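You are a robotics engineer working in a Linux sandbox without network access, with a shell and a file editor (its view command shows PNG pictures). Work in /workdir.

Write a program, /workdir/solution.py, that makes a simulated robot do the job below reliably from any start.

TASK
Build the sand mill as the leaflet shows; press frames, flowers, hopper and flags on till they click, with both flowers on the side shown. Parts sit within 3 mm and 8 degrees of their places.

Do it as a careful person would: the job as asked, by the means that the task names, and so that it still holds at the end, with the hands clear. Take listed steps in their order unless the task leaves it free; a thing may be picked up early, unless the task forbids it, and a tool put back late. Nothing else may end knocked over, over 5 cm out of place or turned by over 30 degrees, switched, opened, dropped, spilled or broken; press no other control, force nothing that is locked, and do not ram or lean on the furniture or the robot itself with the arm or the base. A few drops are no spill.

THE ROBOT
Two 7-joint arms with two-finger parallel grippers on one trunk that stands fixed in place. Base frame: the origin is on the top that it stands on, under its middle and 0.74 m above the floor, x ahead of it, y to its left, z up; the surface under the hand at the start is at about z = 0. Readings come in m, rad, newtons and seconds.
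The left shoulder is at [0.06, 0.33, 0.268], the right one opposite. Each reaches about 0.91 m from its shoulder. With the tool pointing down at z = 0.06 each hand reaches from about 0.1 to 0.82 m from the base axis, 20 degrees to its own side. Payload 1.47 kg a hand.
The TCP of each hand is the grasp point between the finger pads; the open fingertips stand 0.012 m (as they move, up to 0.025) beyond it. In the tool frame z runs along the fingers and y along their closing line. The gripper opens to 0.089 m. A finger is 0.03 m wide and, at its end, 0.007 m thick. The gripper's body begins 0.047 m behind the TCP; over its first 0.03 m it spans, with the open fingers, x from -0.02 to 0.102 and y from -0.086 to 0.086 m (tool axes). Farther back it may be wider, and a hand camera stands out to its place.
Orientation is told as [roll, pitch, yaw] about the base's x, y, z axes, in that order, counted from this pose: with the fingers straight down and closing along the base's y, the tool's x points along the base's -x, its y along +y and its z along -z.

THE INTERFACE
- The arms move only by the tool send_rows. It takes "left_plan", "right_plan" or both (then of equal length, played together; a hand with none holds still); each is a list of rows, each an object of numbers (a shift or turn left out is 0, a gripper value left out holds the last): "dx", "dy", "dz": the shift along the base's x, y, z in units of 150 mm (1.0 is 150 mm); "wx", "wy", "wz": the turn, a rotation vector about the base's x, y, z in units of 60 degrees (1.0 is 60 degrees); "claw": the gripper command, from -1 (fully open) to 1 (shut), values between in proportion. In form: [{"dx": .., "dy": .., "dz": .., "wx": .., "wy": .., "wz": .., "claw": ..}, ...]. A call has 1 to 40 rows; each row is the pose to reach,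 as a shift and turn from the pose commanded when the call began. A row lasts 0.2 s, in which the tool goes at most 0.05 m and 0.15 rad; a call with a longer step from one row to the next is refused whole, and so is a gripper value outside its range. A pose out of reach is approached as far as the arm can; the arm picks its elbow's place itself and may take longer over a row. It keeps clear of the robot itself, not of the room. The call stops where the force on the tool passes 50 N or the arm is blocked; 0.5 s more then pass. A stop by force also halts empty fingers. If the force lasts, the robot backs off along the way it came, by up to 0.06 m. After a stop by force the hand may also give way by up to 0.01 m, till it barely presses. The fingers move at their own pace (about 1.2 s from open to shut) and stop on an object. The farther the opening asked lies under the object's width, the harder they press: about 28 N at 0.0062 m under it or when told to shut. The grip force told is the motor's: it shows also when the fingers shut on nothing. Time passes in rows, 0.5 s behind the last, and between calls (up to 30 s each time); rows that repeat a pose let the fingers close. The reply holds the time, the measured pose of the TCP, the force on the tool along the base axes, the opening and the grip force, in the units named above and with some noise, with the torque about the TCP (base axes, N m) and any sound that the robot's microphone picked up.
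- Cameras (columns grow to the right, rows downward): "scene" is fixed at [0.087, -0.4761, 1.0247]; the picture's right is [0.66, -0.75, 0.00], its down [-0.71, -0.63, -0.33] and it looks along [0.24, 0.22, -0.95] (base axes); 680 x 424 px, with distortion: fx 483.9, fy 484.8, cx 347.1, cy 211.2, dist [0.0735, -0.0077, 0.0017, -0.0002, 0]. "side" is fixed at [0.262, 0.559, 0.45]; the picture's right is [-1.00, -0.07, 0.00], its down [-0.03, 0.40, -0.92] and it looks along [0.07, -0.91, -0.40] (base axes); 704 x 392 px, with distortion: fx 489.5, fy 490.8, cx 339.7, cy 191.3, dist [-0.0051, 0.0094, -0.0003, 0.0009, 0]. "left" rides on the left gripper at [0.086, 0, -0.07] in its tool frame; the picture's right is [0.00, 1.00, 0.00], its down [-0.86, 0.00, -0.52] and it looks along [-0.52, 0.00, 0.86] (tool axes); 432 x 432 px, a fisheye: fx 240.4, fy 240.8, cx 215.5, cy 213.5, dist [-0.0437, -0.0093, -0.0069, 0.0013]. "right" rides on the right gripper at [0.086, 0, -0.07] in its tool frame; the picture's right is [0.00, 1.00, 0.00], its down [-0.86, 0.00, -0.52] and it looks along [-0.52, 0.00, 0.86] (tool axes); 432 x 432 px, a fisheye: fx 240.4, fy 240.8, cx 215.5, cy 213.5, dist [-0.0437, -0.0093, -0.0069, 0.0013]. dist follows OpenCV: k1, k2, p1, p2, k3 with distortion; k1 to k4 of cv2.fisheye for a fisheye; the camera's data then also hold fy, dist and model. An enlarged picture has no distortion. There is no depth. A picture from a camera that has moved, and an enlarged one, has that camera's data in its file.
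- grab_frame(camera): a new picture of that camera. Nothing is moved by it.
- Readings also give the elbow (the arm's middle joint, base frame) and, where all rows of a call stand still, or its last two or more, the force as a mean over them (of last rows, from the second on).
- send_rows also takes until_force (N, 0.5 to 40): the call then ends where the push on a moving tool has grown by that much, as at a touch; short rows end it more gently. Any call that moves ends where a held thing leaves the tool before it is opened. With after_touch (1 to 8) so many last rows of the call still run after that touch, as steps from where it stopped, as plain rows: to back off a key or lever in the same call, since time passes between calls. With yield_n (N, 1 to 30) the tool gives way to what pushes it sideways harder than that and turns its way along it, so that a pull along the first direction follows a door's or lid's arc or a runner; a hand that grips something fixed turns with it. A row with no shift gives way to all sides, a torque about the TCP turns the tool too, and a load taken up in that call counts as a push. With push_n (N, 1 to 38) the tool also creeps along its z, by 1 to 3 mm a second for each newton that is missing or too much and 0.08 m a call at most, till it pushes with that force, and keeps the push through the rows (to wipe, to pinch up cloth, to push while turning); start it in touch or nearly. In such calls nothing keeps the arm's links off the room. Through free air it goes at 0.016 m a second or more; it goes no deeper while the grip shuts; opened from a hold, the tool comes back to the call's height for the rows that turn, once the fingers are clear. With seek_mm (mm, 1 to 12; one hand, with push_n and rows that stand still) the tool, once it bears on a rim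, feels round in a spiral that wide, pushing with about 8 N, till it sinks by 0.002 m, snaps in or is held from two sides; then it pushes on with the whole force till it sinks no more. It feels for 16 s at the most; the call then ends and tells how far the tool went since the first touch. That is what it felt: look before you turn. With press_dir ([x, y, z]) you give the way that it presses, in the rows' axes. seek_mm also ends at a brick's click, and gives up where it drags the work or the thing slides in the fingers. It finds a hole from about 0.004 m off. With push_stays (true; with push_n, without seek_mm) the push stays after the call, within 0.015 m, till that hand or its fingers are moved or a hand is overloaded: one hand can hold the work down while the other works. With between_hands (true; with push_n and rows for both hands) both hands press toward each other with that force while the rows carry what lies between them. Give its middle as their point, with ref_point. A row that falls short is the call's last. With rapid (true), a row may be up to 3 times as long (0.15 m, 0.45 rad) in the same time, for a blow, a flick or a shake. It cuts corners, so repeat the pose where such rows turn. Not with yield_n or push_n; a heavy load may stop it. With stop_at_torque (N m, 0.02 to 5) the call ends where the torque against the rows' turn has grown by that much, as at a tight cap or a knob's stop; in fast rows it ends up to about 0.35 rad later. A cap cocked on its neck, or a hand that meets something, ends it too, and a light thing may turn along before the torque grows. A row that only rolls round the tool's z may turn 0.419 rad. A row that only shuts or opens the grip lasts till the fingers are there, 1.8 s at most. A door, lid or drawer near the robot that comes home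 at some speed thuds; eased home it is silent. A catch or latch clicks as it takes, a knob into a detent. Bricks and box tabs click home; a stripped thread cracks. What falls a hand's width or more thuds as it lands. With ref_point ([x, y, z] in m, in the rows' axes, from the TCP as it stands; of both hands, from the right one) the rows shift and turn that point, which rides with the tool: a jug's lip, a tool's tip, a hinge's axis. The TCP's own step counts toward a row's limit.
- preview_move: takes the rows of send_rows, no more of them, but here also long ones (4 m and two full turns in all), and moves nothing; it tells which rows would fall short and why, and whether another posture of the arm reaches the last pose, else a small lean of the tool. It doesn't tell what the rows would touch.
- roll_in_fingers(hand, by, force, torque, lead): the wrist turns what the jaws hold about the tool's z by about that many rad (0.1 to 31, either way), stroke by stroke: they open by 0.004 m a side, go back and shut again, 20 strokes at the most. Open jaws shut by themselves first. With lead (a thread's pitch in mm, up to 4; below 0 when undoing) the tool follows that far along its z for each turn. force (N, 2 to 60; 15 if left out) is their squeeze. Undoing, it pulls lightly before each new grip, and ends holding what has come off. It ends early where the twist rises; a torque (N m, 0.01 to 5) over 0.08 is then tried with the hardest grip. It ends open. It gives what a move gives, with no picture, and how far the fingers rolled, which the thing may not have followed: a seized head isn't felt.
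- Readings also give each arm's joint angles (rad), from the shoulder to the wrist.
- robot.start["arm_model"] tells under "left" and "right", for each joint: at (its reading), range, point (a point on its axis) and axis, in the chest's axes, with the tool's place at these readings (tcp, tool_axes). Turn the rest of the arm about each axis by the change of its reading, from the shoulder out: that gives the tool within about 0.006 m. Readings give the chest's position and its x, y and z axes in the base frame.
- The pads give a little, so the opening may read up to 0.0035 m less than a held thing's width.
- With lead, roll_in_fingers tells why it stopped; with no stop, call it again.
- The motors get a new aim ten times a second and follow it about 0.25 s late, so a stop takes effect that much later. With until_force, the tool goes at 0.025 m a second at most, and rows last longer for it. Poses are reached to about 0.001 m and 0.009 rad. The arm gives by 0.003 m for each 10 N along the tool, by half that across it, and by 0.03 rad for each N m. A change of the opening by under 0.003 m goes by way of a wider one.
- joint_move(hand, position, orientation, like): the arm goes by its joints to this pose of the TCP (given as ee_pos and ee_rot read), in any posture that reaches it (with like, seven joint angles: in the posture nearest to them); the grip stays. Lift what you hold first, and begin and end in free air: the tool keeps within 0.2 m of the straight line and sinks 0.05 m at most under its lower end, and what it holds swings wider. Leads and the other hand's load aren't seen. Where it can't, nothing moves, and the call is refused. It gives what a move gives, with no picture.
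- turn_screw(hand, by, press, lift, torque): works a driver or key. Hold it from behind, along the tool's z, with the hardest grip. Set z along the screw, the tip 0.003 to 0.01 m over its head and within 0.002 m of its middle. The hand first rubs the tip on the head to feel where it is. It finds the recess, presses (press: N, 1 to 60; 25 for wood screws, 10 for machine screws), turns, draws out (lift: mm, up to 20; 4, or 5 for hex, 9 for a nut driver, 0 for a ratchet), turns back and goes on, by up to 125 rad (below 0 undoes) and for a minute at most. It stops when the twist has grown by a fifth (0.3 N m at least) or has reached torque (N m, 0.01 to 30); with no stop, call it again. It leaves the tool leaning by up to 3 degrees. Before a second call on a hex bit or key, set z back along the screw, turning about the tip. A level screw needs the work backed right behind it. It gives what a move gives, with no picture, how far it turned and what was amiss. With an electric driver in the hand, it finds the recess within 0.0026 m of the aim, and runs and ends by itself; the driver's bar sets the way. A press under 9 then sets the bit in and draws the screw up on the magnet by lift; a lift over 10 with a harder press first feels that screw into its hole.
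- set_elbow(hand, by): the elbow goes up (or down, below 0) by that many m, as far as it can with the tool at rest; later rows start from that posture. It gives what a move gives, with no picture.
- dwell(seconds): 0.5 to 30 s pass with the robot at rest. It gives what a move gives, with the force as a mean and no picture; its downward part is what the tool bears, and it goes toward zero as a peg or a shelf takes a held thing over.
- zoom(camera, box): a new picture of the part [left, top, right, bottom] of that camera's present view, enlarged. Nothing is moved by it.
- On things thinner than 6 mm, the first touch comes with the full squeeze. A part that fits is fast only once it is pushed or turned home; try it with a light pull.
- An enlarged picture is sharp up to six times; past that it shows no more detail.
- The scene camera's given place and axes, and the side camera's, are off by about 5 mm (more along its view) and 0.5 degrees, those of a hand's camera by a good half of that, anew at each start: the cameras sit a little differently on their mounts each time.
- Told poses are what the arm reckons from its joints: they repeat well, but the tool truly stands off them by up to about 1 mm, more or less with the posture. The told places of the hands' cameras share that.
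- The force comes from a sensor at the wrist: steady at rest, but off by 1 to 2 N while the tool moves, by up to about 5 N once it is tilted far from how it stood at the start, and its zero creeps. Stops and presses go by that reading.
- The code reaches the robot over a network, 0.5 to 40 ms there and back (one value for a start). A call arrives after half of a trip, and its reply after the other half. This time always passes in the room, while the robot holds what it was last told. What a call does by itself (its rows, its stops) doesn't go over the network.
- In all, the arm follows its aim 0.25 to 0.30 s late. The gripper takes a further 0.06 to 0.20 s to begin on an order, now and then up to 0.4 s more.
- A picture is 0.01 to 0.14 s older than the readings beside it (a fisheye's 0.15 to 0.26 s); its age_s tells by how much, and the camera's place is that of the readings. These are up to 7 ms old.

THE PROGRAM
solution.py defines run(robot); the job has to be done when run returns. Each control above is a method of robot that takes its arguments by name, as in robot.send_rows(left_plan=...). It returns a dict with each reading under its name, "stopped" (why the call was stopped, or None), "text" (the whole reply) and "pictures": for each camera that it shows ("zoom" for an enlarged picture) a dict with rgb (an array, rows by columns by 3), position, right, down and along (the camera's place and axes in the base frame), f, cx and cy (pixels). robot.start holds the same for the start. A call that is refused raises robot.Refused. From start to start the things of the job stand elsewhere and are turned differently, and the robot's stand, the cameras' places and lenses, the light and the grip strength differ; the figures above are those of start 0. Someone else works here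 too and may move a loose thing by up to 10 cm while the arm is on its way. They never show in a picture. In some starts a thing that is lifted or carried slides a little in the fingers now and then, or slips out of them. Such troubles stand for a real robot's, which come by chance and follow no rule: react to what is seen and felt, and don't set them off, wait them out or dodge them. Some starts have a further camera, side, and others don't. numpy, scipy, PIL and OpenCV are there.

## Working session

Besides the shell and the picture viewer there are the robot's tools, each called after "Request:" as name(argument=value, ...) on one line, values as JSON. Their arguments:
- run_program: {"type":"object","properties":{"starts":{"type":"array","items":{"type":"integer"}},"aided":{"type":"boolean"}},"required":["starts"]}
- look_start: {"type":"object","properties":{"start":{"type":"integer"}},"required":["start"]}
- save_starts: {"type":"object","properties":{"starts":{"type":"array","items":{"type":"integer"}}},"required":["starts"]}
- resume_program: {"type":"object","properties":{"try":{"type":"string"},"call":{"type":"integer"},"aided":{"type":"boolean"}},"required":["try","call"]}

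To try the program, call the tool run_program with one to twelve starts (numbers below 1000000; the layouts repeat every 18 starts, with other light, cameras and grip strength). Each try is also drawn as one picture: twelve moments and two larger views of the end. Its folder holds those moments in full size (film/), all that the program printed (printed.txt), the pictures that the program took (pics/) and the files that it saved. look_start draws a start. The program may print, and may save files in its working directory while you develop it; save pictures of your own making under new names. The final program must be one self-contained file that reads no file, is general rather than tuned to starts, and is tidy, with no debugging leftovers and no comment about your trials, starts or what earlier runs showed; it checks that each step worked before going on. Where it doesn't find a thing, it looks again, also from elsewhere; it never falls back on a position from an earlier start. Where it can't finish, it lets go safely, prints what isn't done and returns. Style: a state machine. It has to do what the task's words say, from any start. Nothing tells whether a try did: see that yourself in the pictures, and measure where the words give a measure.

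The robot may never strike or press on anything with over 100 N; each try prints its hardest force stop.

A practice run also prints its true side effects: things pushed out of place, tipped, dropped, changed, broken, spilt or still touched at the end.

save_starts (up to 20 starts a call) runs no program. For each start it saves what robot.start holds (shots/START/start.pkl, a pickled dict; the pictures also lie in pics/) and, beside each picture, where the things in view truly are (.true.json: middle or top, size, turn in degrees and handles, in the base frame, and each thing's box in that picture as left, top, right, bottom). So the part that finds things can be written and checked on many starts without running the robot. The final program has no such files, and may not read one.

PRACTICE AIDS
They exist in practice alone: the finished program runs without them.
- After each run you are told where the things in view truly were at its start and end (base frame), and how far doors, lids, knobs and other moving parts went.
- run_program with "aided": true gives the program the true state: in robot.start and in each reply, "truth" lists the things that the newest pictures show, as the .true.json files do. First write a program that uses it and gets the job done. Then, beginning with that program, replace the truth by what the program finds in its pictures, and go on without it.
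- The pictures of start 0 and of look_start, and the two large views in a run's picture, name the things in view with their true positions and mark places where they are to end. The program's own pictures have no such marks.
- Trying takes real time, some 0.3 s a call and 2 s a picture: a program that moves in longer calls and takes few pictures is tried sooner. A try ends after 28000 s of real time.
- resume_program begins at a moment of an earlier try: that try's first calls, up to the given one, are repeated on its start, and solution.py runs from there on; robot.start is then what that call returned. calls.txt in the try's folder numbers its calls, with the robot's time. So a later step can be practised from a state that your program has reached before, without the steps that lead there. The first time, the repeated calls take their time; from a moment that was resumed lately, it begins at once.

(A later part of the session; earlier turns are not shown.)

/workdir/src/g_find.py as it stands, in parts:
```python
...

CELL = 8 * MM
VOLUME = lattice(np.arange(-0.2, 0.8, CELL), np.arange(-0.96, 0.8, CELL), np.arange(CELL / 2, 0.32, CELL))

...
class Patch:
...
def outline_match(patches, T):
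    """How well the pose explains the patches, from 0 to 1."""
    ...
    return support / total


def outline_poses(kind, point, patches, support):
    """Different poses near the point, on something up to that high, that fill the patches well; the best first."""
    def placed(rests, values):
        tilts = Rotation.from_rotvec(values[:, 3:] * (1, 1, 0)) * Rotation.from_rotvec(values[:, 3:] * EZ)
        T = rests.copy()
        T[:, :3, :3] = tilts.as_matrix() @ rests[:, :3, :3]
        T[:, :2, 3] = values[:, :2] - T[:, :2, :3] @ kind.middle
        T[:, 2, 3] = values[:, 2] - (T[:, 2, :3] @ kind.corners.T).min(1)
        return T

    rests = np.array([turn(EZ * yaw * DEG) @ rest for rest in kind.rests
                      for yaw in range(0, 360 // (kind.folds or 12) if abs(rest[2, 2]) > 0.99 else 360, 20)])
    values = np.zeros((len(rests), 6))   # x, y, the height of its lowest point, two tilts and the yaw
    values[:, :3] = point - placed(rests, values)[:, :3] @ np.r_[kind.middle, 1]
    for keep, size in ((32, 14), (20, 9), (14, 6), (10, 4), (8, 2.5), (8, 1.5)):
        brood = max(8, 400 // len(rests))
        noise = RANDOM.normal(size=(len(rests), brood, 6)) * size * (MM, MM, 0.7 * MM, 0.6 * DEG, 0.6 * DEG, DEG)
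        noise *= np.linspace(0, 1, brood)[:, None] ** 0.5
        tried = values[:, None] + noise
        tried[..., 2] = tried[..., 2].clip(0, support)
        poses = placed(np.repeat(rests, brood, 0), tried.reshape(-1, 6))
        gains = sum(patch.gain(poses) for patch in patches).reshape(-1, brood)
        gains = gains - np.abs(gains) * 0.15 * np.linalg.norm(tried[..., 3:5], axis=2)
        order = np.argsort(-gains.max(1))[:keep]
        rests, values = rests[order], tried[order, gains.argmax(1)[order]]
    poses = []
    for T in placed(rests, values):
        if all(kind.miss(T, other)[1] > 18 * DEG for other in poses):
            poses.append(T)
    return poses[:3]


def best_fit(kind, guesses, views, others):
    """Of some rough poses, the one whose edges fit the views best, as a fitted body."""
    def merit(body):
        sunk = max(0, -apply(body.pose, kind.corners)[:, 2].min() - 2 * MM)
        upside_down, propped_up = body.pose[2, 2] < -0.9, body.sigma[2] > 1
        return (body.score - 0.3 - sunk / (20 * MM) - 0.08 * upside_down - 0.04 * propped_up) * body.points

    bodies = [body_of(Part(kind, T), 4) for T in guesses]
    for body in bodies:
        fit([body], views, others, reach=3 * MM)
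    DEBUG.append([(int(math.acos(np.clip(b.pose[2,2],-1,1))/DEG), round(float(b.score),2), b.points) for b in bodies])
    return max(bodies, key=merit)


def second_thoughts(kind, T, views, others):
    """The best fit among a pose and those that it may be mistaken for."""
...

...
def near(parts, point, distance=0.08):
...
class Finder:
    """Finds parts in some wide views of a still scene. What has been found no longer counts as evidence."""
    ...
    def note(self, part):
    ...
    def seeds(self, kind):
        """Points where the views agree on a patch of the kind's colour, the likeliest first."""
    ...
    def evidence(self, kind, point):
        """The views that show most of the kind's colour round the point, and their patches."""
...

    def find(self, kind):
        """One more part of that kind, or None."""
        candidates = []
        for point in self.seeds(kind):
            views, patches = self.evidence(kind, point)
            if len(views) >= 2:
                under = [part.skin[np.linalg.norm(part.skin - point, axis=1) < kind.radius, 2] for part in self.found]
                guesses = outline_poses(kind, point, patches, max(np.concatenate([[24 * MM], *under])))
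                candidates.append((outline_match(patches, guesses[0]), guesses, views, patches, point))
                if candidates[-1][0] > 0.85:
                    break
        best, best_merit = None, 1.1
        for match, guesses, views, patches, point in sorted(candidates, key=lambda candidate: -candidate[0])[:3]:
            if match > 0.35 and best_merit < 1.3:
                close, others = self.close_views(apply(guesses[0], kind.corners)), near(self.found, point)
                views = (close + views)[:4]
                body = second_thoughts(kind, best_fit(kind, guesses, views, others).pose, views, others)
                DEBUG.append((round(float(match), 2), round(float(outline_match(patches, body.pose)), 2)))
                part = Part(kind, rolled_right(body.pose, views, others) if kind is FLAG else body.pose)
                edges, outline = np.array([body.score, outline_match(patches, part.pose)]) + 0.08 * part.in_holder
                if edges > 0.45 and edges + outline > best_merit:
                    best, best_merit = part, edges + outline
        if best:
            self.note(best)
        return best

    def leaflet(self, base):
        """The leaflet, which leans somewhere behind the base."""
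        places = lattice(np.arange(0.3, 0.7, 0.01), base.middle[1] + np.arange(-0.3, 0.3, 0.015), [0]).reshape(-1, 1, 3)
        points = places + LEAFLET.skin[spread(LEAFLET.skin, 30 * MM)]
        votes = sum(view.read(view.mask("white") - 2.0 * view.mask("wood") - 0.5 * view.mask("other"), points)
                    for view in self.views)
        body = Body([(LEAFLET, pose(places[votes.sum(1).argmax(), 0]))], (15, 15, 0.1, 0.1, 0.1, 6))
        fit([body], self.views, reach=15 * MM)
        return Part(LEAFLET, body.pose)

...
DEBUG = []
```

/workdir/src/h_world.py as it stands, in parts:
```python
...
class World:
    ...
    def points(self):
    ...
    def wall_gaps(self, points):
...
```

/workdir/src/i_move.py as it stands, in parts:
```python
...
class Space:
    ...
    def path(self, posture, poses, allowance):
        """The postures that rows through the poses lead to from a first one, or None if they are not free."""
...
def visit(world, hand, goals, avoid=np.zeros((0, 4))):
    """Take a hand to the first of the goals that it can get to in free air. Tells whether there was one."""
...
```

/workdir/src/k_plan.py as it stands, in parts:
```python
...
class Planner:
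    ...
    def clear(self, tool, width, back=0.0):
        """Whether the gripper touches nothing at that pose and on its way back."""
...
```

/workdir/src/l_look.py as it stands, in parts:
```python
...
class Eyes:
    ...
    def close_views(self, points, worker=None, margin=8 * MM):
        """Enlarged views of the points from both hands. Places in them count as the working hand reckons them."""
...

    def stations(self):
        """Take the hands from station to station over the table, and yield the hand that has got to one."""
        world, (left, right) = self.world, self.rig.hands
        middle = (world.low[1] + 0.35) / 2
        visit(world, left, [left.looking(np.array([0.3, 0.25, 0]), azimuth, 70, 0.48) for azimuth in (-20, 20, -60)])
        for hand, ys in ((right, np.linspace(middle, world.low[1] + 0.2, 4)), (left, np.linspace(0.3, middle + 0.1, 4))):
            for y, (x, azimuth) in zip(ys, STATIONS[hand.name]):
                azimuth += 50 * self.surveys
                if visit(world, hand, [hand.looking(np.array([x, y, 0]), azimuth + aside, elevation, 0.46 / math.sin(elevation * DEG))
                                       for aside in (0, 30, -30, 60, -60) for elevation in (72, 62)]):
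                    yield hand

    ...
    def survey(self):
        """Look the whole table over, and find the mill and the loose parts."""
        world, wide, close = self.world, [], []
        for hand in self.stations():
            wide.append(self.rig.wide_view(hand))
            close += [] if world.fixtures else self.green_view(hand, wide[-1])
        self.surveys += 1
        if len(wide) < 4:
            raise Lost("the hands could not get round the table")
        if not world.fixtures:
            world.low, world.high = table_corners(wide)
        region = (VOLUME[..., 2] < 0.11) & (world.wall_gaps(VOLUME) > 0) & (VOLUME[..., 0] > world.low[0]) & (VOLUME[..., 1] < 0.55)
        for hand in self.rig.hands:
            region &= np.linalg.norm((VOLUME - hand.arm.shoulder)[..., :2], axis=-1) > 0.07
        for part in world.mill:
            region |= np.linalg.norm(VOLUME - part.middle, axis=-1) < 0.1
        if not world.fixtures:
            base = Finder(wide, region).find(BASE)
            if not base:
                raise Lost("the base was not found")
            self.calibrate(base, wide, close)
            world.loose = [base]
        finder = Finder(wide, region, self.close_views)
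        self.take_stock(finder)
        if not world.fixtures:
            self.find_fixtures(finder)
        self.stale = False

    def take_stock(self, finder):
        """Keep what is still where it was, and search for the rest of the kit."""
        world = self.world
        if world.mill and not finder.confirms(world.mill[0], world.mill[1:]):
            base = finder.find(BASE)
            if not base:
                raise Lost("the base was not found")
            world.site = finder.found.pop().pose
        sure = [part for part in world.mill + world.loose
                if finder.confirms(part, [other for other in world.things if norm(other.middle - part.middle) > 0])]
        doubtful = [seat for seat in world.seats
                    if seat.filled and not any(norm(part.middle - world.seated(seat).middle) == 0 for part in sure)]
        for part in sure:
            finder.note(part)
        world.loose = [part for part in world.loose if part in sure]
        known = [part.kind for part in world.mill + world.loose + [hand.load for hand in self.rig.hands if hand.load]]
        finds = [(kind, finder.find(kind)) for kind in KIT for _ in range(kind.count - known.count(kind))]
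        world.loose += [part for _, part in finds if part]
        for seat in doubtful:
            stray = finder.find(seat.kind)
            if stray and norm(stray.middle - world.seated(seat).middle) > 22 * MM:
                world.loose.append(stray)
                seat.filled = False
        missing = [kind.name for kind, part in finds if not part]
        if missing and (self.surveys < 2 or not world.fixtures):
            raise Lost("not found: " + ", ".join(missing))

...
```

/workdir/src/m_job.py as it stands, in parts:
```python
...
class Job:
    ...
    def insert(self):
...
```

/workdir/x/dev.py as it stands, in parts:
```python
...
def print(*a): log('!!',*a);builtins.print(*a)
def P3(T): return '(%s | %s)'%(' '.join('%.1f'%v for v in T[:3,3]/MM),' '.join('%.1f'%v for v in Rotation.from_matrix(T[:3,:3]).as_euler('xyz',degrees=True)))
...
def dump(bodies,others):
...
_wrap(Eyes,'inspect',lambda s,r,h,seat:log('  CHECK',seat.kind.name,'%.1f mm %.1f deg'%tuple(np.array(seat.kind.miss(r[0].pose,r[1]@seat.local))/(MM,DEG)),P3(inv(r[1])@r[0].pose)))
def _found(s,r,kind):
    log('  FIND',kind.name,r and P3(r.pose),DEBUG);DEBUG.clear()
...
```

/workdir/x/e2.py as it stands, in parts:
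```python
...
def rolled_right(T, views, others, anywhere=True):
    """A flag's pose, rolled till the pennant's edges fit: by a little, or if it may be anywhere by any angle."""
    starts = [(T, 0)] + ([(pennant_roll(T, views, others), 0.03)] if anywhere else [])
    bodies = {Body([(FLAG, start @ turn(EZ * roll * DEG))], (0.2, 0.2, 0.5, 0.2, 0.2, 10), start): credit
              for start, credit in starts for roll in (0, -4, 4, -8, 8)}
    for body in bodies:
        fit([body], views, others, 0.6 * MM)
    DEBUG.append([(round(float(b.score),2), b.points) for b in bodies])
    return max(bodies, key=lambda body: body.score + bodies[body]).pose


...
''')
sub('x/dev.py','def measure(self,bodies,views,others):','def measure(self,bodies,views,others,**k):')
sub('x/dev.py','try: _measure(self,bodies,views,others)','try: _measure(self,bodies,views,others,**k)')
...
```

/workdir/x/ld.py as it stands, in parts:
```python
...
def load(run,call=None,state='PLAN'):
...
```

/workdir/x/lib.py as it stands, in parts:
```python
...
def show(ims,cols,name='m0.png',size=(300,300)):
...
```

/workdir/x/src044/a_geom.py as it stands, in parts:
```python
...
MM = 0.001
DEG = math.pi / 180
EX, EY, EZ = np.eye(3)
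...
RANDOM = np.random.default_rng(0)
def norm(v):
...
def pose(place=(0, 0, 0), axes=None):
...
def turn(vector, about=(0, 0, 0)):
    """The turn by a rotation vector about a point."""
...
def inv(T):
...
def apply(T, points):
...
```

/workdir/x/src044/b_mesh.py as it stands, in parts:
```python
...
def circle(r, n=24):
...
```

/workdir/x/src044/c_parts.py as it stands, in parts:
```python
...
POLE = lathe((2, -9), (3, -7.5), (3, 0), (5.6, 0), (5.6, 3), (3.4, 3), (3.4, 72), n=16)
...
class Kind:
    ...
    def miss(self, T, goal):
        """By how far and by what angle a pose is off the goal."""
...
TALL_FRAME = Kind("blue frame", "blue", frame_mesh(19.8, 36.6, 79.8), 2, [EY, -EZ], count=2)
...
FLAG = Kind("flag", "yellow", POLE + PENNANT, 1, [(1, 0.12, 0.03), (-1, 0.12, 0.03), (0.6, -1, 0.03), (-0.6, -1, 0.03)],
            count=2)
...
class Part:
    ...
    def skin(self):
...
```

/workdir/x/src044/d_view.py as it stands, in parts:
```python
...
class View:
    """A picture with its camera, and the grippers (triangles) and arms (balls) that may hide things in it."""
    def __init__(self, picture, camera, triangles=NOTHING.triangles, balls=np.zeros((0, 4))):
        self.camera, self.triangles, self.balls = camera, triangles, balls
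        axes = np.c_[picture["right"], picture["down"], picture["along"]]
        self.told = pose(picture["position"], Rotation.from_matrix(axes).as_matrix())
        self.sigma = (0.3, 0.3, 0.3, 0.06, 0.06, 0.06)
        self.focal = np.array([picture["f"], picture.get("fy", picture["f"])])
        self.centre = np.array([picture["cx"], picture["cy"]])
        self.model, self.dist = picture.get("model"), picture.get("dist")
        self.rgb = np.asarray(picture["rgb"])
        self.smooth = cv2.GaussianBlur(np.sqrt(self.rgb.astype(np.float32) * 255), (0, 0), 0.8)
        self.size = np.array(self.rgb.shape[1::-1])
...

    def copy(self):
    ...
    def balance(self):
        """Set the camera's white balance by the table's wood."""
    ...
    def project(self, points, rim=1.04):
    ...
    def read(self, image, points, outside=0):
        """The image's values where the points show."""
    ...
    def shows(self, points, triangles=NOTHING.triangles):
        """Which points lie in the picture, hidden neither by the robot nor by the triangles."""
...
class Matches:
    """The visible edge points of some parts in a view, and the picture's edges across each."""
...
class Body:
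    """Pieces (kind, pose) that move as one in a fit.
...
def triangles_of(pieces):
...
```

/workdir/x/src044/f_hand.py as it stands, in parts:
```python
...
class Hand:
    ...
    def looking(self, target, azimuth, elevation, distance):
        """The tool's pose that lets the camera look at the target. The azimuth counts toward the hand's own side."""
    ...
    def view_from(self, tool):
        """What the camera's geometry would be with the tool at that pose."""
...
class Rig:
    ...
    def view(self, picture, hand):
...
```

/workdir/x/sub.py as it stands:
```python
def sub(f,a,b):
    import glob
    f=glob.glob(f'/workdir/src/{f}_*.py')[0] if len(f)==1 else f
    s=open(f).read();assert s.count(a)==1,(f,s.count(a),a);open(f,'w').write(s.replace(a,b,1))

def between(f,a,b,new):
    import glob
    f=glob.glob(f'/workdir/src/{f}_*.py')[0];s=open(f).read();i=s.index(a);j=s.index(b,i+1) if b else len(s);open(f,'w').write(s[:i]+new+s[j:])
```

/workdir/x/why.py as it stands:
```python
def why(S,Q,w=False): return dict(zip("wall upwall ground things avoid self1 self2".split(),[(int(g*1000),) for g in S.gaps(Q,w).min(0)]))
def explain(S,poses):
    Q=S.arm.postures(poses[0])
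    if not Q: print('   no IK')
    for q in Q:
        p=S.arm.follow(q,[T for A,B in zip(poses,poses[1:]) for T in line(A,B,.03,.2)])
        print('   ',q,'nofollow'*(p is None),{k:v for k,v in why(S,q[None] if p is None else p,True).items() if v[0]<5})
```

View /workdir/m0.png

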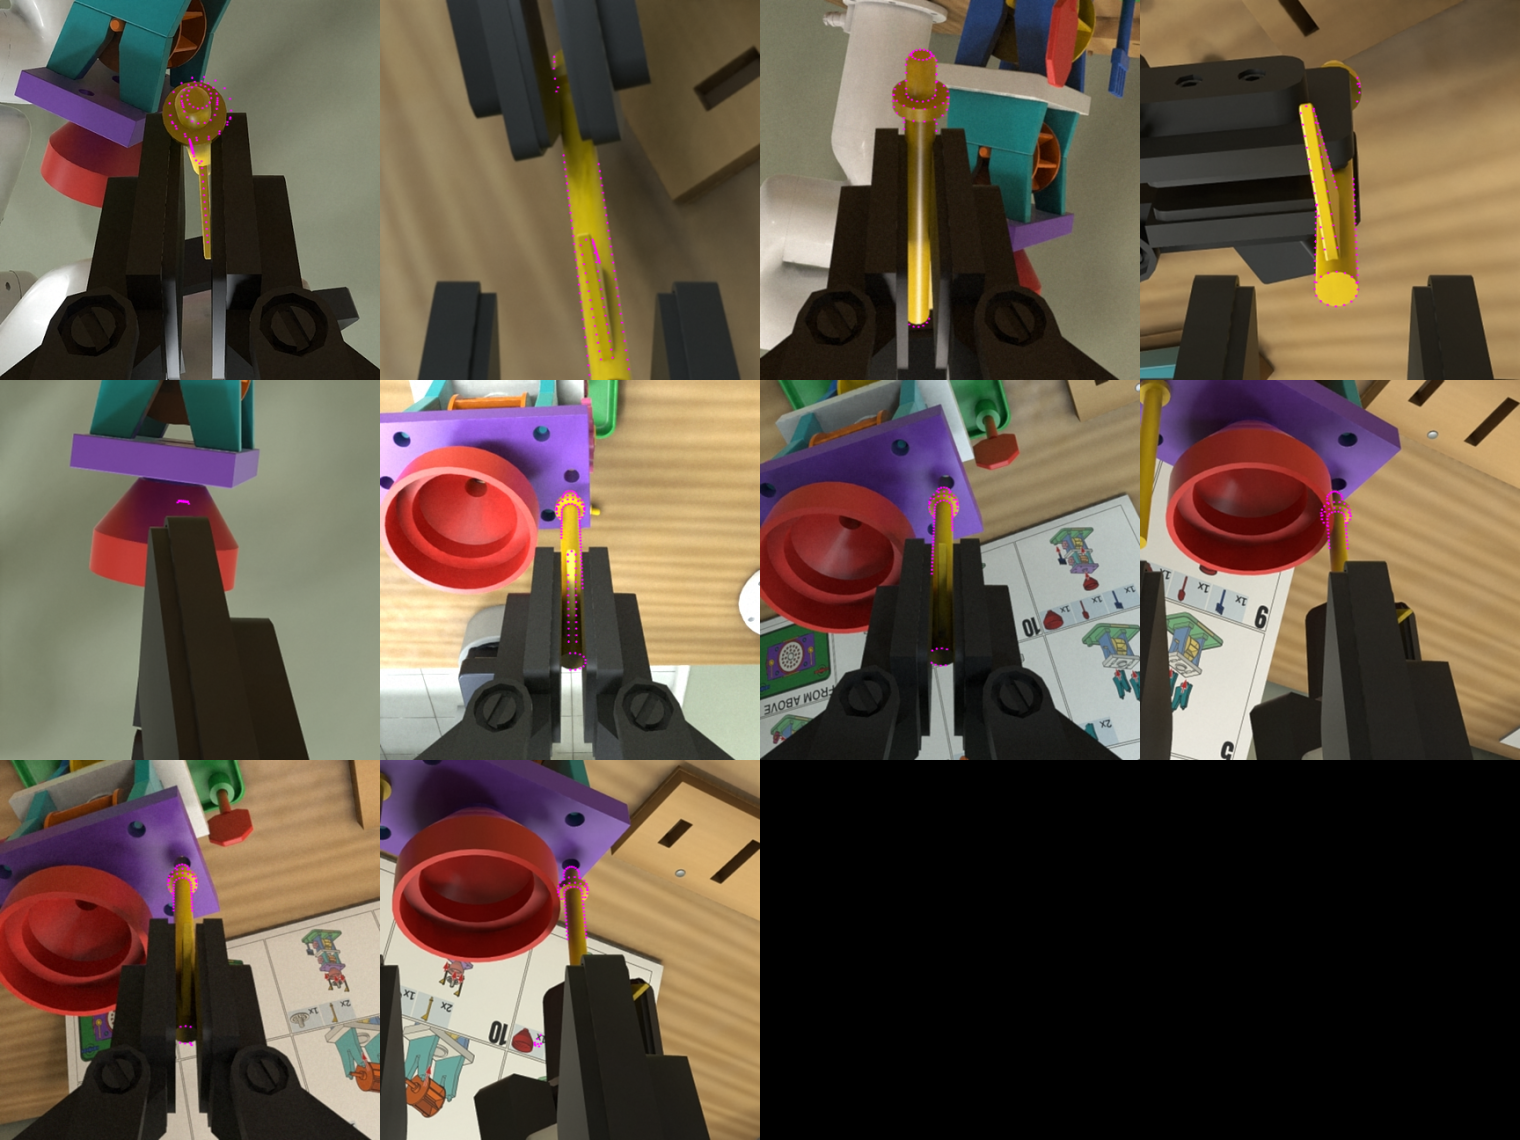

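```bash
cd /workdir && for s in 99 105 94; do echo == $s; grep -E "fit[0-9]+ flag|CHECK flag|^== .*(HAND_OVER)|^!!" runs/044_start$s/out.txt | cut -c1-150; done; ls runs/044_start99 | grep -v -E "fit|^m"; tail -5 runs/044_start99/printed.txt
```

```text
== 99
  fit55 flag s 0.82 c 0.91 n 323 v2 (447.1 -240.3 22.7 | -94.5 48.8 161.0) moved [0.0 0.0 0.0 | -0.9 -0.0 -0.2]
== 513 HAND_OVER clicks 4
  fit56 flag s 0.76 c 0.81 n 228 v2 (380.1 80.6 279.3 | -61.5 63.6 -144.9) moved [0.5 0.6 -0.6 | 1.2 -3.4 1.0]
  fit57 flag s 0.72 c 0.90 n 181 v2 (344.1 -96.0 205.1 | 0.0 0.2 -95.6) moved [-0.0 0.4 -0.4 | 0.1 -0.1 0.4]
  fit58 flag s 0.70 c 0.81 n 195 v2 (343.0 -97.6 194.7 | 0.1 0.1 -95.4) moved [-0.2 -0.2 0.1 | -0.0 -0.0 -0.4]
  fit60 flag s 0.71 c 0.81 n 252 v2 (344.0 -97.8 182.0 | 0.0 -0.2 -95.3) moved [-0.3 -1.0 0.3 | -0.2 0.0 0.5]
  CHECK flag 0.6 mm 0.3 deg (42.2 0.3 182.2 | 0.0 -0.2 -0.2)
  fit61 flag s 0.81 c 0.93 n 115 v2 (233.7 -416.5 6.4 | 93.3 -35.2 175.4) moved [1.2 0.5 -1.5 | -0.4 -0.5 0.5]
  fit62 flag s 0.62 c 0.90 n 297 v2 (203.9 -140.5 5.6 | -103.3 -83.5 57.7) moved [6.8 6.1 -0.1 | -44.8 47.5 0.4]
  fit63 flag s 0.78 c 0.85 n 272 v2 (203.5 -140.6 5.8 | -100.9 -80.6 55.8) moved [-0.4 -0.1 0.1 | -1.7 1.7 0.4]
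== 588 HAND_OVER clicks 6
  fit64 flag s 0.69 c 0.89 n 180 v2 (258.7 158.9 280.3 | 11.3 -58.2 -124.3) moved [-0.4 -1.4 0.3 | -4.2 -10.7 -7.3]
  fit65 flag s 0.63 c 0.82 n 158 v2 (352.9 -14.0 206.0 | -0.1 0.2 103.0) moved [0.4 -0.5 0.9 | -0.1 -0.5 -161.1]
  fit66 flag s 0.55 c 0.59 n 117 v2 (352.7 -14.8 194.9 | 0.2 -0.2 65.2) moved [0.6 -0.2 -0.4 | 0.1 -0.7 160.1]
  fit68 flag s 0.70 c 0.68 n 248 v2 (351.9 -14.0 182.2 | 0.2 -0.0 -94.3) moved [-0.9 -0.7 0.5 | -0.0 -0.2 1.5]
  CHECK flag 0.5 mm 0.9 deg (-42.0 0.3 182.1 | 0.3 -0.0 0.9)
== 105
  fit15 flag s 0.82 c 0.88 n 361 v2 (276.4 -273.0 18.9 | -90.1 77.1 -29.9) moved [0.2 -0.2 0.7 | -0.1 -0.2 -0.0]
!! PUT_DOWN: the left hand was stopped: stopped in row 16 (left hand): the held thing left the tool; the commanded pose is now the measured one
!! PLAN: no way was found to fetch the hopper
!! PLAN: no way was found to fetch the hopper
!! PLAN: no way was found to fetch the hopper
  fit58 flag s 0.83 c 0.93 n 320 v2 (189.0 -128.3 5.7 | -108.5 84.1 7.9) moved [0.2 -1.0 -0.1 | -0.7 1.0 -0.1]
== 650 HAND_OVER clicks 5
  fit59 flag s 0.69 c 0.91 n 157 v2 (379.5 121.0 120.1 | -8.8 36.3 -123.1) moved [0.6 0.3 -0.3 | -1.7 -5.9 8.2]
  fit60 flag s 0.71 c 0.87 n 144 v2 (318.1 -135.7 205.4 | -0.1 -0.1 -89.7) moved [-0.7 0.7 -0.3 | 0.1 0.1 0.1]
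  fit61 flag s 0.70 c 0.79 n 173 v2 (317.6 -137.2 195.0 | -0.2 -0.3 -89.5) moved [0.3 0.4 -0.2 | -0.1 -0.1 -0.4]
  fit63 flag s 0.72 c 0.91 n 252 v2 (318.0 -137.3 181.9 | 0.0 -0.2 -88.9) moved [-0.7 -0.6 0.2 | -0.2 -0.0 0.7]
  CHECK flag 0.5 mm 0.5 deg (42.1 0.3 182.1 | 0.0 -0.2 0.4)
  fit64 flag s 0.81 c 0.89 n 225 v2 (184.9 -335.0 5.8 | -102.1 -80.9 -137.4) moved [-0.1 -0.4 0.0 | -0.8 1.7 0.2]
  fit65 flag s 0.80 c 0.92 n 166 v2 (151.9 -68.5 5.8 | -101.3 -81.1 -138.4) moved [-0.7 -0.3 0.1 | 1.0 -1.6 -0.2]
  fit66 flag s 0.80 c 0.95 n 350 v2 (152.0 -68.2 5.7 | -106.0 -83.7 -133.7) moved [0.0 0.2 -0.0 | -0.4 0.7 0.1]
== 734 HAND_OVER clicks 6
  fit67 flag s 0.74 c 0.91 n 194 v2 (319.8 120.0 281.1 | -25.1 -46.1 -110.4) moved [-0.5 -0.0 0.5 | -5.0 -3.6 -5.0]
  fit68 flag s 0.66 c 0.74 n 172 v2 (317.5 -53.0 205.6 | 0.1 0.1 109.7) moved [-0.6 -0.1 0.6 | -0.2 -0.4 -160.8]
  fit69 flag s 0.59 c 0.56 n 133 v2 (317.2 -53.5 193.9 | -0.0 -0.4 69.7) moved [-0.0 0.4 -0.1 | -0.3 -0.7 159.1]
  fit71 flag s 0.68 c 0.70 n 261 v2 (317.3 -53.3 182.0 | 0.1 0.0 -88.1) moved [-0.9 -0.6 0.3 | 0.0 -0.1 1.5]
  CHECK flag 0.6 mm 1.1 deg (-42.0 0.4 182.2 | 0.1 0.0 1.0)
== 94
!! INSERT: the left hand was stopped: out of reach
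!! INSERT: the left hand was stopped: out of reach
!! INSERT: the left hand was stopped: out of reach
  fit57 flag s 0.83 c 0.95 n 156 v2 (464.9 -583.7 5.6 | -111.5 85.0 -64.8) moved [-0.3 -0.9 -0.1 | 1.4 1.7 -0.2]
  fit58 flag s 0.84 c 0.96 n 264 v2 (269.8 -29.9 5.6 | -111.1 84.9 160.4) moved [-0.1 1.0 -0.1 | 0.2 -2.0 -0.1]
  fit59 flag s 0.82 c 0.98 n 168 v2 (269.5 -30.5 5.8 | -100.7 80.7 170.9) moved [-0.4 -0.6 0.1 | -0.0 2.3 0.1]
== 553 HAND_OVER clicks 5
  fit60 flag s 0.68 c 0.79 n 195 v2 (260.3 41.2 120.0 | -60.0 45.0 -120.1) moved [0.1 1.4 -0.4 | 4.8 -5.6 2.9]
  fit61 flag s 0.72 c 0.86 n 165 v2 (246.6 -309.2 205.5 | 0.1 0.0 57.4) moved [0.7 0.7 -0.2 | 0.4 -0.1 150.1]
  fit62 flag s 0.69 c 0.82 n 143 v2 (246.1 -308.3 194.4 | 0.0 -0.1 116.8) moved [0.7 0.6 -0.2 | 0.1 -0.0 -150.3]
  fit64 flag s 0.76 c 0.88 n 252 v2 (246.6 -309.7 181.8 | -0.0 -0.2 -92.6) moved [0.6 -0.2 0.1 | -0.2 0.0 0.2]
  CHECK flag 0.5 mm 0.3 deg (42.2 0.3 182.0 | -0.0 -0.2 -0.3)
  fit65 flag s 0.63 c 0.88 n 145 v2 (201.9 -547.7 0.8 | -91.1 -1.3 155.2) moved [1.1 1.8 -4.7 | 4.7 10.9 0.8]
!! PICK_UP: seen from close by, the flag needs another grasp
!! PLAN: no way was found to fetch the flag
  fit66 flag s 0.83 c 0.97 n 269 v2 (174.5 -607.8 5.0 | 92.0 12.1 155.7) moved [0.4 -1.2 -0.2 | 0.3 0.4 0.1]
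== 652 HAND_OVER clicks 6
  fit67 flag s 0.78 c 0.73 n 176 v2 (380.0 -121.1 119.6 | 32.9 -9.2 -176.9) moved [0.1 -1.3 -0.2 | -0.3 -0.9 -1.1]
  fit68 flag s 0.68 c 0.79 n 158 v2 (250.4 -225.5 206.3 | -0.1 0.2 -93.2) moved [-0.1 0.3 0.4 | 0.2 0.2 -0.1]
  fit69 flag s 0.65 c 0.74 n 169 v2 (249.5 -226.9 194.8 | -0.1 -0.2 -92.0) moved [0.1 -0.3 0.2 | 0.0 0.1 0.2]
  fit71 flag s 0.67 c 0.64 n 238 v2 (249.6 -225.8 182.0 | 0.1 0.1 -92.0) moved [-0.6 -0.2 0.3 | 0.1 -0.1 0.8]
  CHECK flag 0.5 mm 0.6 deg (-42.0 0.3 182.1 | 0.1 0.1 0.6)
calls.txt
film
film.png
out.txt
pics
printed.txt
snap.pkl
solution.py
sv.pkl
```

```bash
cd /workdir && cat > x/e3.py <<'EOF'
import sys;sys.path.insert(0,'x')
from sub import *
sub('g','''    starts = [(T, 0)] + (''','''    tip, cover = apply(T, FLAG.skin[FLAG.skin[:, 1] > 10 * MM]), np.r_[apply(T, POLE.triangles * MM), triangles_of(others)]
    if not anywhere and all(view.shows(tip, cover).mean() < 0.4 for view in views):
        return T
    starts = [(T, 0)] + (''')
sub('g','''    DEBUG.append([(round(float(b.score),2), b.points) for b in bodies])
''','')
# F
between('g','def outline_poses','    def placed','''def usual_turns(kind):
    """The orientations in which the part lies still, rest by rest."""
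    return [[turn(EZ * yaw * DEG) @ rest for yaw in range(0, 360 // (kind.folds or 12) if abs(rest[2, 2]) > 0.99 else 360, 20)]
            for rest in kind.rests]


def all_turns():
    """Orientations of every sort, in groups by the side that is up."""
    turns = np.array([pose(axes=R) for R in Rotation.random(900, RANDOM).as_matrix()])
    sides = np.c_[turns[:, 2, :3], -turns[:, 2, :3]].argmax(1)
    return [turns[sides == side] for side in range(6)]


def outline_poses(kind, groups, point, patches, support):
    """Different poses near the point, on something up to that high, that fill the patches well.

    They are bred from groups of orientations. The three best come first, then each group's best.
    """
''')
between('g','    rests = np.array([turn(EZ * yaw','    values = np.zeros','''    rests, group = np.concatenate(groups), np.repeat(range(len(groups)), [len(turns) for turns in groups])
''')
between('g','        order = np.argsort(-gains.max(1))[:keep]','def best_fit','''        order = np.argsort(-gains.max(1))
        order = order[np.union1d(np.arange(len(order))[:keep], np.unique(group[order], return_index=True)[1])]
        rests, group, values = rests[order], group[order], tried[order, gains.argmax(1)[order]]
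    poses = []
    for i, T in enumerate(placed(rests, values)):
        if (len(poses) < 3 or group[i] not in group[:i]) and all(kind.miss(T, other)[1] > 18 * DEG for other in poses):
            poses.append(T)
    return poses


''')
between('g','    def find(self, kind):','    def leaflet','''    def search(self, kind, turns, close_views):
        """The part of that kind that is best seen, starting from those orientations, and how well it is seen."""
        candidates = []
        for point in self.seeds(kind):
            views, patches = self.evidence(kind, point)
            if len(views) >= 2:
                under = [part.skin[np.linalg.norm(part.skin - point, axis=1) < kind.radius, 2] for part in self.found]
                guesses = outline_poses(kind, turns, point, patches, max(np.concatenate([[24 * MM], *under])))
                candidates.append((outline_match(patches, guesses[0]), guesses, views, patches, point))
                if candidates[-1][0] > 0.85:
                    break
        best, best_merit = None, 1.1
        for match, guesses, views, patches, point in sorted(candidates, key=lambda candidate: -candidate[0])[:3]:
            if match > 0.35 and best_merit < SURELY_SEEN:
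                close, others = close_views(apply(guesses[0], kind.corners)), near(self.found, point)
                views = (close + views)[:4]
                body = second_thoughts(kind, best_fit(kind, guesses, views, others).pose, views, others)
                DEBUG.append((round(float(match), 2), round(float(outline_match(patches, body.pose)), 2)))
                part = Part(kind, rolled_right(body.pose, views, others) if kind is FLAG else body.pose)
                edges, outline = np.array([body.score, outline_match(patches, part.pose)]) + 0.08 * part.in_holder
                if edges > 0.45 and edges + outline > best_merit:
                    best, best_merit = part, edges + outline
        return best, best_merit

    def find(self, kind, peer=None):
        """One more part of that kind, or None. Given a way to peer at places, it is also sought in odd poses."""
        part, merit = self.search(kind, usual_turns(kind), self.close_views)
        if peer and merit < SURELY_SEEN:
            odd, odd_merit = self.search(kind, usual_turns(kind) + all_turns(), peer)
            part = odd if odd_merit > merit + 0.05 else part
        if part:
            self.note(part)
        return part

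''')
sub('g','''CELL = 8 * MM
''','''SURELY_SEEN = 1.3   # the shares of a part's edges and of its outline that the pictures confirm, added up
CELL = 8 * MM
''')
sub('l','''    def stations(self):''','''    def peer(self, points):
        """Bring a hand to where it looks at the points from close by, and take enlarged views of them."""
        target, cover = points.mean(0), triangles_of(part.piece for part in self.world.mill)
        for hand in sorted(self.rig.hands, key=lambda hand: norm(hand.arm.shoulder - target) + bool(hand.load)):
            tools = (hand.looking(target, azimuth, elevation, distance) for distance in (0.26, 0.36)
                     for elevation in (60, 75) for azimuth in (0, -50, 50, -100, 100, 180))
            if visit(self.world, hand, (tool for tool in tools if hand.view_from(tool).shows(points, cover).mean() > 0.7)):
                break
        return self.close_views(points)

    def stations(self):''')
sub('l','''        finds = [(kind, finder.find(kind)) for''','''        peer = self.peer if world.fixtures else None
        finds = [(kind, finder.find(kind, peer)) for''')
sub('l','''        for part in world.mill:
            region |=''','''        for leaflet in world.fixtures[:1]:
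            behind, aside, _ = np.moveaxis(apply(turn(EY * -30 * DEG) @ inv(leaflet.pose), VOLUME), -1, 0)
            region &= (behind < -8 * MM) | (np.abs(aside) > 0.21)
        for part in world.mill:
            region |=''')
sub('x/dev.py','def _found(s,r,kind):','def _found(s,r,kind,*a):')
EOF
python3 x/e3.py; cat x/fs.py; grep -n -E "^==|^!!|FIND" runs/044_start104/out.txt | cut -c1-170 | sed -n 22,75p
```

```text
# re-run the finder on a run's first survey and compare with the truth
exec(open('/workdir/x/ld.py').read());exec(open('/workdir/x/tr.py').read().split('if __name__')[0])
for run in sys.argv[1:]:
    J=load(run,states(run,'PLAN')[0]);W=J.world;i=int(run.split('start')[1])%18;t=time.time()
    V=[]
    for h,pic,tri,balls in pickle.load(open(f'runs/{run}/sv.pkl','rb')):
        v=View(pic,J.hands[h=='right'].camera,tri.astype(float),balls);v.h=h;v.wide=pic.get('model')=='fisheye';V.append(v)
    wide=[v for v in V if v.wide];zs=V[V.index(wide[-1])+2:]
    def cv(P):
        c=P.mean(0);o=[]
        for h in('left','right'):
            a=[(norm(np.cross(v.pose[:3,2],c-v.eye)),k) for k,v in enumerate(zs) if v.h==h]
            if a and min(a)[0]<.02: o.append(zs[min(a)[1]])
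        return o
    region=(VOLUME[...,2]<.11)&(W.wall_gaps(VOLUME)>0)&(VOLUME[...,0]>W.low[0])&(VOLUME[...,1]<.55)
    for hand in J.hands: region&=np.linalg.norm((VOLUME-hand.arm.shoulder)[...,:2],axis=-1)>.07
    F=Finder(wide,region,cv);out=[]
    for k in KIT:
        for _ in range(k.count):
            DEBUG.clear();p=F.find(k)
            if not p: print(run,'MISSING',k.name,DEBUG);continue
            ts=[t_ for t_ in truth(i) if all(w in t_['name'] for w in k.name.split())]
            if not ts: continue
            tt=min(ts,key=lambda t:norm(p.middle-t['centre']));e=(p.middle-tt['centre'])*1000;tilt=math.acos(np.clip(p.pose[2,2],-1,1))/DEG
            out.append('%s %.1f'%(k.name[:4],norm(e)))
            if norm(e)>3 or 3<tilt and k not in(FLAG,BIG_WHEEL,SMALL_WHEEL): print('  ',k.name,e.round(1),P3(p.pose),DEBUG)
    print(run,*out,'%.0fs'%(time.time()-t),flush=True)
52:!! PUT_DOWN: the right arm was stopped: stopped (right hand): the held thing left the tool; the commanded pose is now the measured one
53:== 73 RECOVER clicks 0
55:== 74 SURVEY clicks 0
75:  FIND base (322.7 -42.5 0.0 | 0.0 -0.0 -90.0) [[(0, 0.7, 1353), (0, 0.62, 1223)], [(0, 0.67, 3853), (0, 0.58, 3927)], [(0, 0.67, 3894), (0, 0.58, 3875)], (0.92, 0.97)
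76:  FIND spade (341.4 -312.4 3.9 | -0.2 0.4 90.8) [[(0, 0.69, 639), (0, 0.69, 639), (0, 0.3, 613)], [(0, 0.69, 640), (0, 0.69, 640)], (0.62, 0.62)]
77:  FIND rake (340.6 -377.3 3.9 | 0.1 -0.2 89.8) [[(0, 0.58, 1073), (0, 0.57, 1060), (0, 0.27, 1141)], [(0, 0.58, 1074), (0, 0.58, 1074)], (0.65, 0.59)]
78:== 107 PLAN clicks 0
79:== 107 PICK_UP clicks 0 blue frame left seat 1  (346.2 190.9 15.9 | -0.0 -0.3 0.1) lean 0 cost 0.1
88:== 117 INSERT clicks 0
90:!! INSERT: the left arm was stopped: stopped (left hand): the held thing left the tool; the commanded pose is now the measured one
91:== 118 RECOVER clicks 0
93:== 119 SURVEY clicks 0
111:  FIND blue frame None [[(0, 0.79, 543), (0, 0.79, 543)], [(1, 0.22, 1497), (98, 0.27, 1212), (2, 0.21, 1470)], [(99, 0.28, 1209)], (0.68, 0.65), [(0, 0.16, 1145), (1
112:  FIND rake (340.5 -376.7 3.9 | 0.2 -0.6 90.3) [[(1, 0.23, 858), (93, 0.15, 905), (5, 0.24, 828)], [(1, 0.22, 866), (1, 0.22, 866)], (0.57, 0.41), [(0, 0.55, 939), (0
113:== 154 PLAN clicks 0
114:== 154 PICK_UP clicks 0 blue frame left seat 1  (345.5 291.6 15.9 | 0.7 -0.4 0.1) lean 0 cost 0.4
123:== 163 INSERT clicks 0
147:== 187 INSPECT clicks 1
151:== 190 PLAN clicks 1
152:!! PLAN: no way was found to fetch the blue frame
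153:== 190 RECOVER clicks 1
154:== 190 SURVEY clicks 1
173:  FIND blue frame None [[(0, 0.72, 234), (0, 0.72, 234)], [(4, 0.37, 901), (34, 0.4, 884), (86, 0.34, 878)], [(4, 0.35, 956), (4, 0.35, 956)], (0.64, 0.59)]
174:== 217 PLAN clicks 1
175:!! PLAN: no way was found to fetch the blue frame
176:== 217 RECOVER clicks 1
177:== 217 SURVEY clicks 1
196:  FIND blue frame None [[(3, 0.33, 1076), (1, 0.29, 1067), (98, 0.34, 1059)], [(3, 0.33, 1076), (3, 0.33, 1076)], (0.67, 0.64)]
197:== 244 PLAN clicks 1
198:!! PLAN: no way was found to fetch the blue frame
199:== 244 RECOVER clicks 1
200:== 244 SURVEY clicks 1
218:  FIND blue frame None [[(3, 0.18, 1471), (4, 0.19, 1400), (0, 0.15, 1219)], [(3, 0.19, 1414), (3, 0.19, 1414)], (0.75, 0.66), [(0, 0.18, 1479), (37, 0.18, 1418), (0,
219:  FIND rake (341.5 -377.7 3.9 | -0.1 0.0 90.3) [[(1, 0.38, 949), (2, 0.34, 975), (0, 0.54, 1015)], [(0, 0.55, 1017), (0, 0.55, 1017)], (0.62, 0.54), [(95, 0.31, 1036)
220:== 278 PLAN clicks 1
221:!! PLAN: no way was found to fetch the blue frame
222:== 278 RECOVER clicks 1
223:== 278 SURVEY clicks 1
241:  FIND blue frame None [[(5, 0.35, 1470), (6, 0.33, 1352), (91, 0.23, 1165)], [(5, 0.36, 1464), (5, 0.36, 1464)], (0.72, 0.63), [(1, 0.17, 1089), (1, 0.15, 1108), (0,
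242:== 306 PLAN clicks 1
243:!! PLAN: no way was found to fetch the blue frame
244:== 306 FINISH clicks 1
247:!! Not done: the blue frame is not in its place
248:!! Not done: the yellow wheel is not in its place
249:!! Not done: the floor is not in its place
250:!! Not done: the teal frame is not in its place
251:!! Not done: the teal frame is not in its place
252:!! Not done: the orange wheel is not in its place
253:!! Not done: the roof is not in its place
254:!! Not done: the flower is not in its place
255:!! Not done: the flower is not in its place
256:!! Not done: the hopper is not in its place
257:!! Not done: the rake is not in its place
258:!! Not done: the spade is not in its place
```

```bash
cd /workdir && ls runs/044_start104/pics | grep png | tail -32 | tr '\n' ' '; cat > x/t4.py <<'EOF'
exec(open('x/ld.py').read())
run='044_start104';J=load(run,278);W=J.world
fs=sorted(glob.glob(f'runs/{run}/pics/*.png'),key=lambda f:int(f.split('/')[-1].split('_')[0]))
def V(f):
    p=json.load(open(f[:-3]+'json'));p['rgb']=cv2.imread(f)[...,::-1].copy();h=J.hands['right' in f or ('zoom' in f and p['position'][1]<-.3)];v=View(p,h.camera);v.wide=p.get('model')=='fisheye';v.n=int(f.split('/')[-1].split('_')[0])
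    if v.wide: v.balance()
    return v
A=[V(f) for f in fs if int(f.split('/')[-1].split('_')[0])>=200]
wides=[v for v in A if v.wide];ims=[]
for wide in (wides[-8:],wides[-16:-8],wides[-24:-16]):
    region=(VOLUME[...,2]<.11)&(W.wall_gaps(VOLUME)>0)&(VOLUME[...,0]>W.low[0])&(VOLUME[...,1]<.55)
    for hand in J.hands: region&=np.linalg.norm((VOLUME-hand.arm.shoulder)[...,:2],axis=-1)>.07
    behind, aside, _ = np.moveaxis(apply(turn(EY * -30 * DEG) @ inv(W.fixtures[0].pose), VOLUME), -1, 0)
    region &= (behind < -8 * MM) | (np.abs(aside) > 0.21)
    def cv(P):
        c=P.mean(0);return [v for v in A if not v.wide and norm(np.cross(v.pose[:3,2],c-v.eye))<.03][-2:]
    F=Finder(wide,region,cv)
    for p in W.mill+W.loose: F.note(p)
    DEBUG.clear();t=time.time();p=F.find(TALL_FRAME,cv);print(p and P3(p.pose),DEBUG,time.time()-t,flush=True)
    if p:
        found=p
        for v in cv(p.skin):
            im=v.rgb.copy();b=Body([p.piece],(1,)*6)
            for u in v.project(Matches(v,b,triangles_of(b.pieces),.001).points): cv2.circle(im,tuple(np.round(u*16).astype(int).tolist()),10,(255,0,255),-1,cv2.LINE_AA,4)
            ims.append(im)
show(ims,3,'m0.png',(330,330));pickle.dump(found.pose,open('x/f104.pkl','wb'))
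EOF
OMP_NUM_THREADS=1 timeout 500 python3 x/t4.py
```

```text
273_left.png 276_left.png 279_left.png 280_zoom.png 284_right.png 288_right.png 291_right.png 294_right.png 297_left.png 301_left.png 304_left.png 307_left.png 308_zoom.png 309_zoom.png 310_zoom.png 311_zoom.png 312_zoom.png 313_zoom.png 314_zoom.png 315_zoom.png 316_zoom.png 321_right.png 324_right.png 327_right.png 330_right.png 334_left.png 337_left.png 340_left.png 343_left.png 344_zoom.png 345_zoom.png 346_zoom.png (350.5 192.6 43.8 | -178.2 -85.2 177.7) [[(5, 0.28, 1477), (6, 0.3, 1462), (95, 0.24, 1283)], [(6, 0.31, 1458), (6, 0.31, 1458)], (0.68, 0.64), [(94, 0.61, 1316), (85, 0.49, 1305), (157, 0.4, 1273), (47, 0.51, 1403), (69, 0.4, 1285), (6, 0.31, 1462), (88, 0.38, 1230), (92, 0.25, 1304)], [(94, 0.61, 1317)], (0.91, 0.9)] 2.351921796798706
(280.8 207.6 22.6 | -28.0 -45.7 -159.1) [[(6, 0.37, 1513), (3, 0.31, 1489), (3, 0.29, 1473), (98, 0.34, 1323)], [(6, 0.36, 1513), (6, 0.36, 1513)], (0.73, 0.7), [(96, 0.61, 1270), (78, 0.6, 1238), (94, 0.6, 1313), (94, 0.47, 1332), (47, 0.6, 1365), (123, 0.63, 1248), (6, 0.37, 1512), (134, 0.42, 1288), (116, 0.39, 1279), (96, 0.25, 1228)], [(51, 0.6, 1375)], (0.9, 0.61)] 2.4008190631866455
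(350.3 191.1 42.4 | 156.6 85.7 -24.6) [[(3, 0.37, 1433), (96, 0.32, 1263), (71, 0.33, 1460)], [(3, 0.37, 1430), (3, 0.37, 1430)], (0.69, 0.63), [(93, 0.65, 1338), (83, 0.56, 1286), (117, 0.53, 1193), (3, 0.36, 1432), (87, 0.33, 1273), (97, 0.32, 1255)], [(93, 0.65, 1339)], (0.88, 0.86)] 2.1925878524780273Traceback (most recent call last):
  File "/workdir/x/t4.py", line 26, in <module>
    show(ims,3,'m0.png',(330,330));pickle.dump(found.pose,open('x/f104.pkl','wb'))
    ~~~~^^^^^^^^^^^^^^^^^^^^^^^^^^
  File "<string>", line 13, in show
IndexError: list index out of range
```

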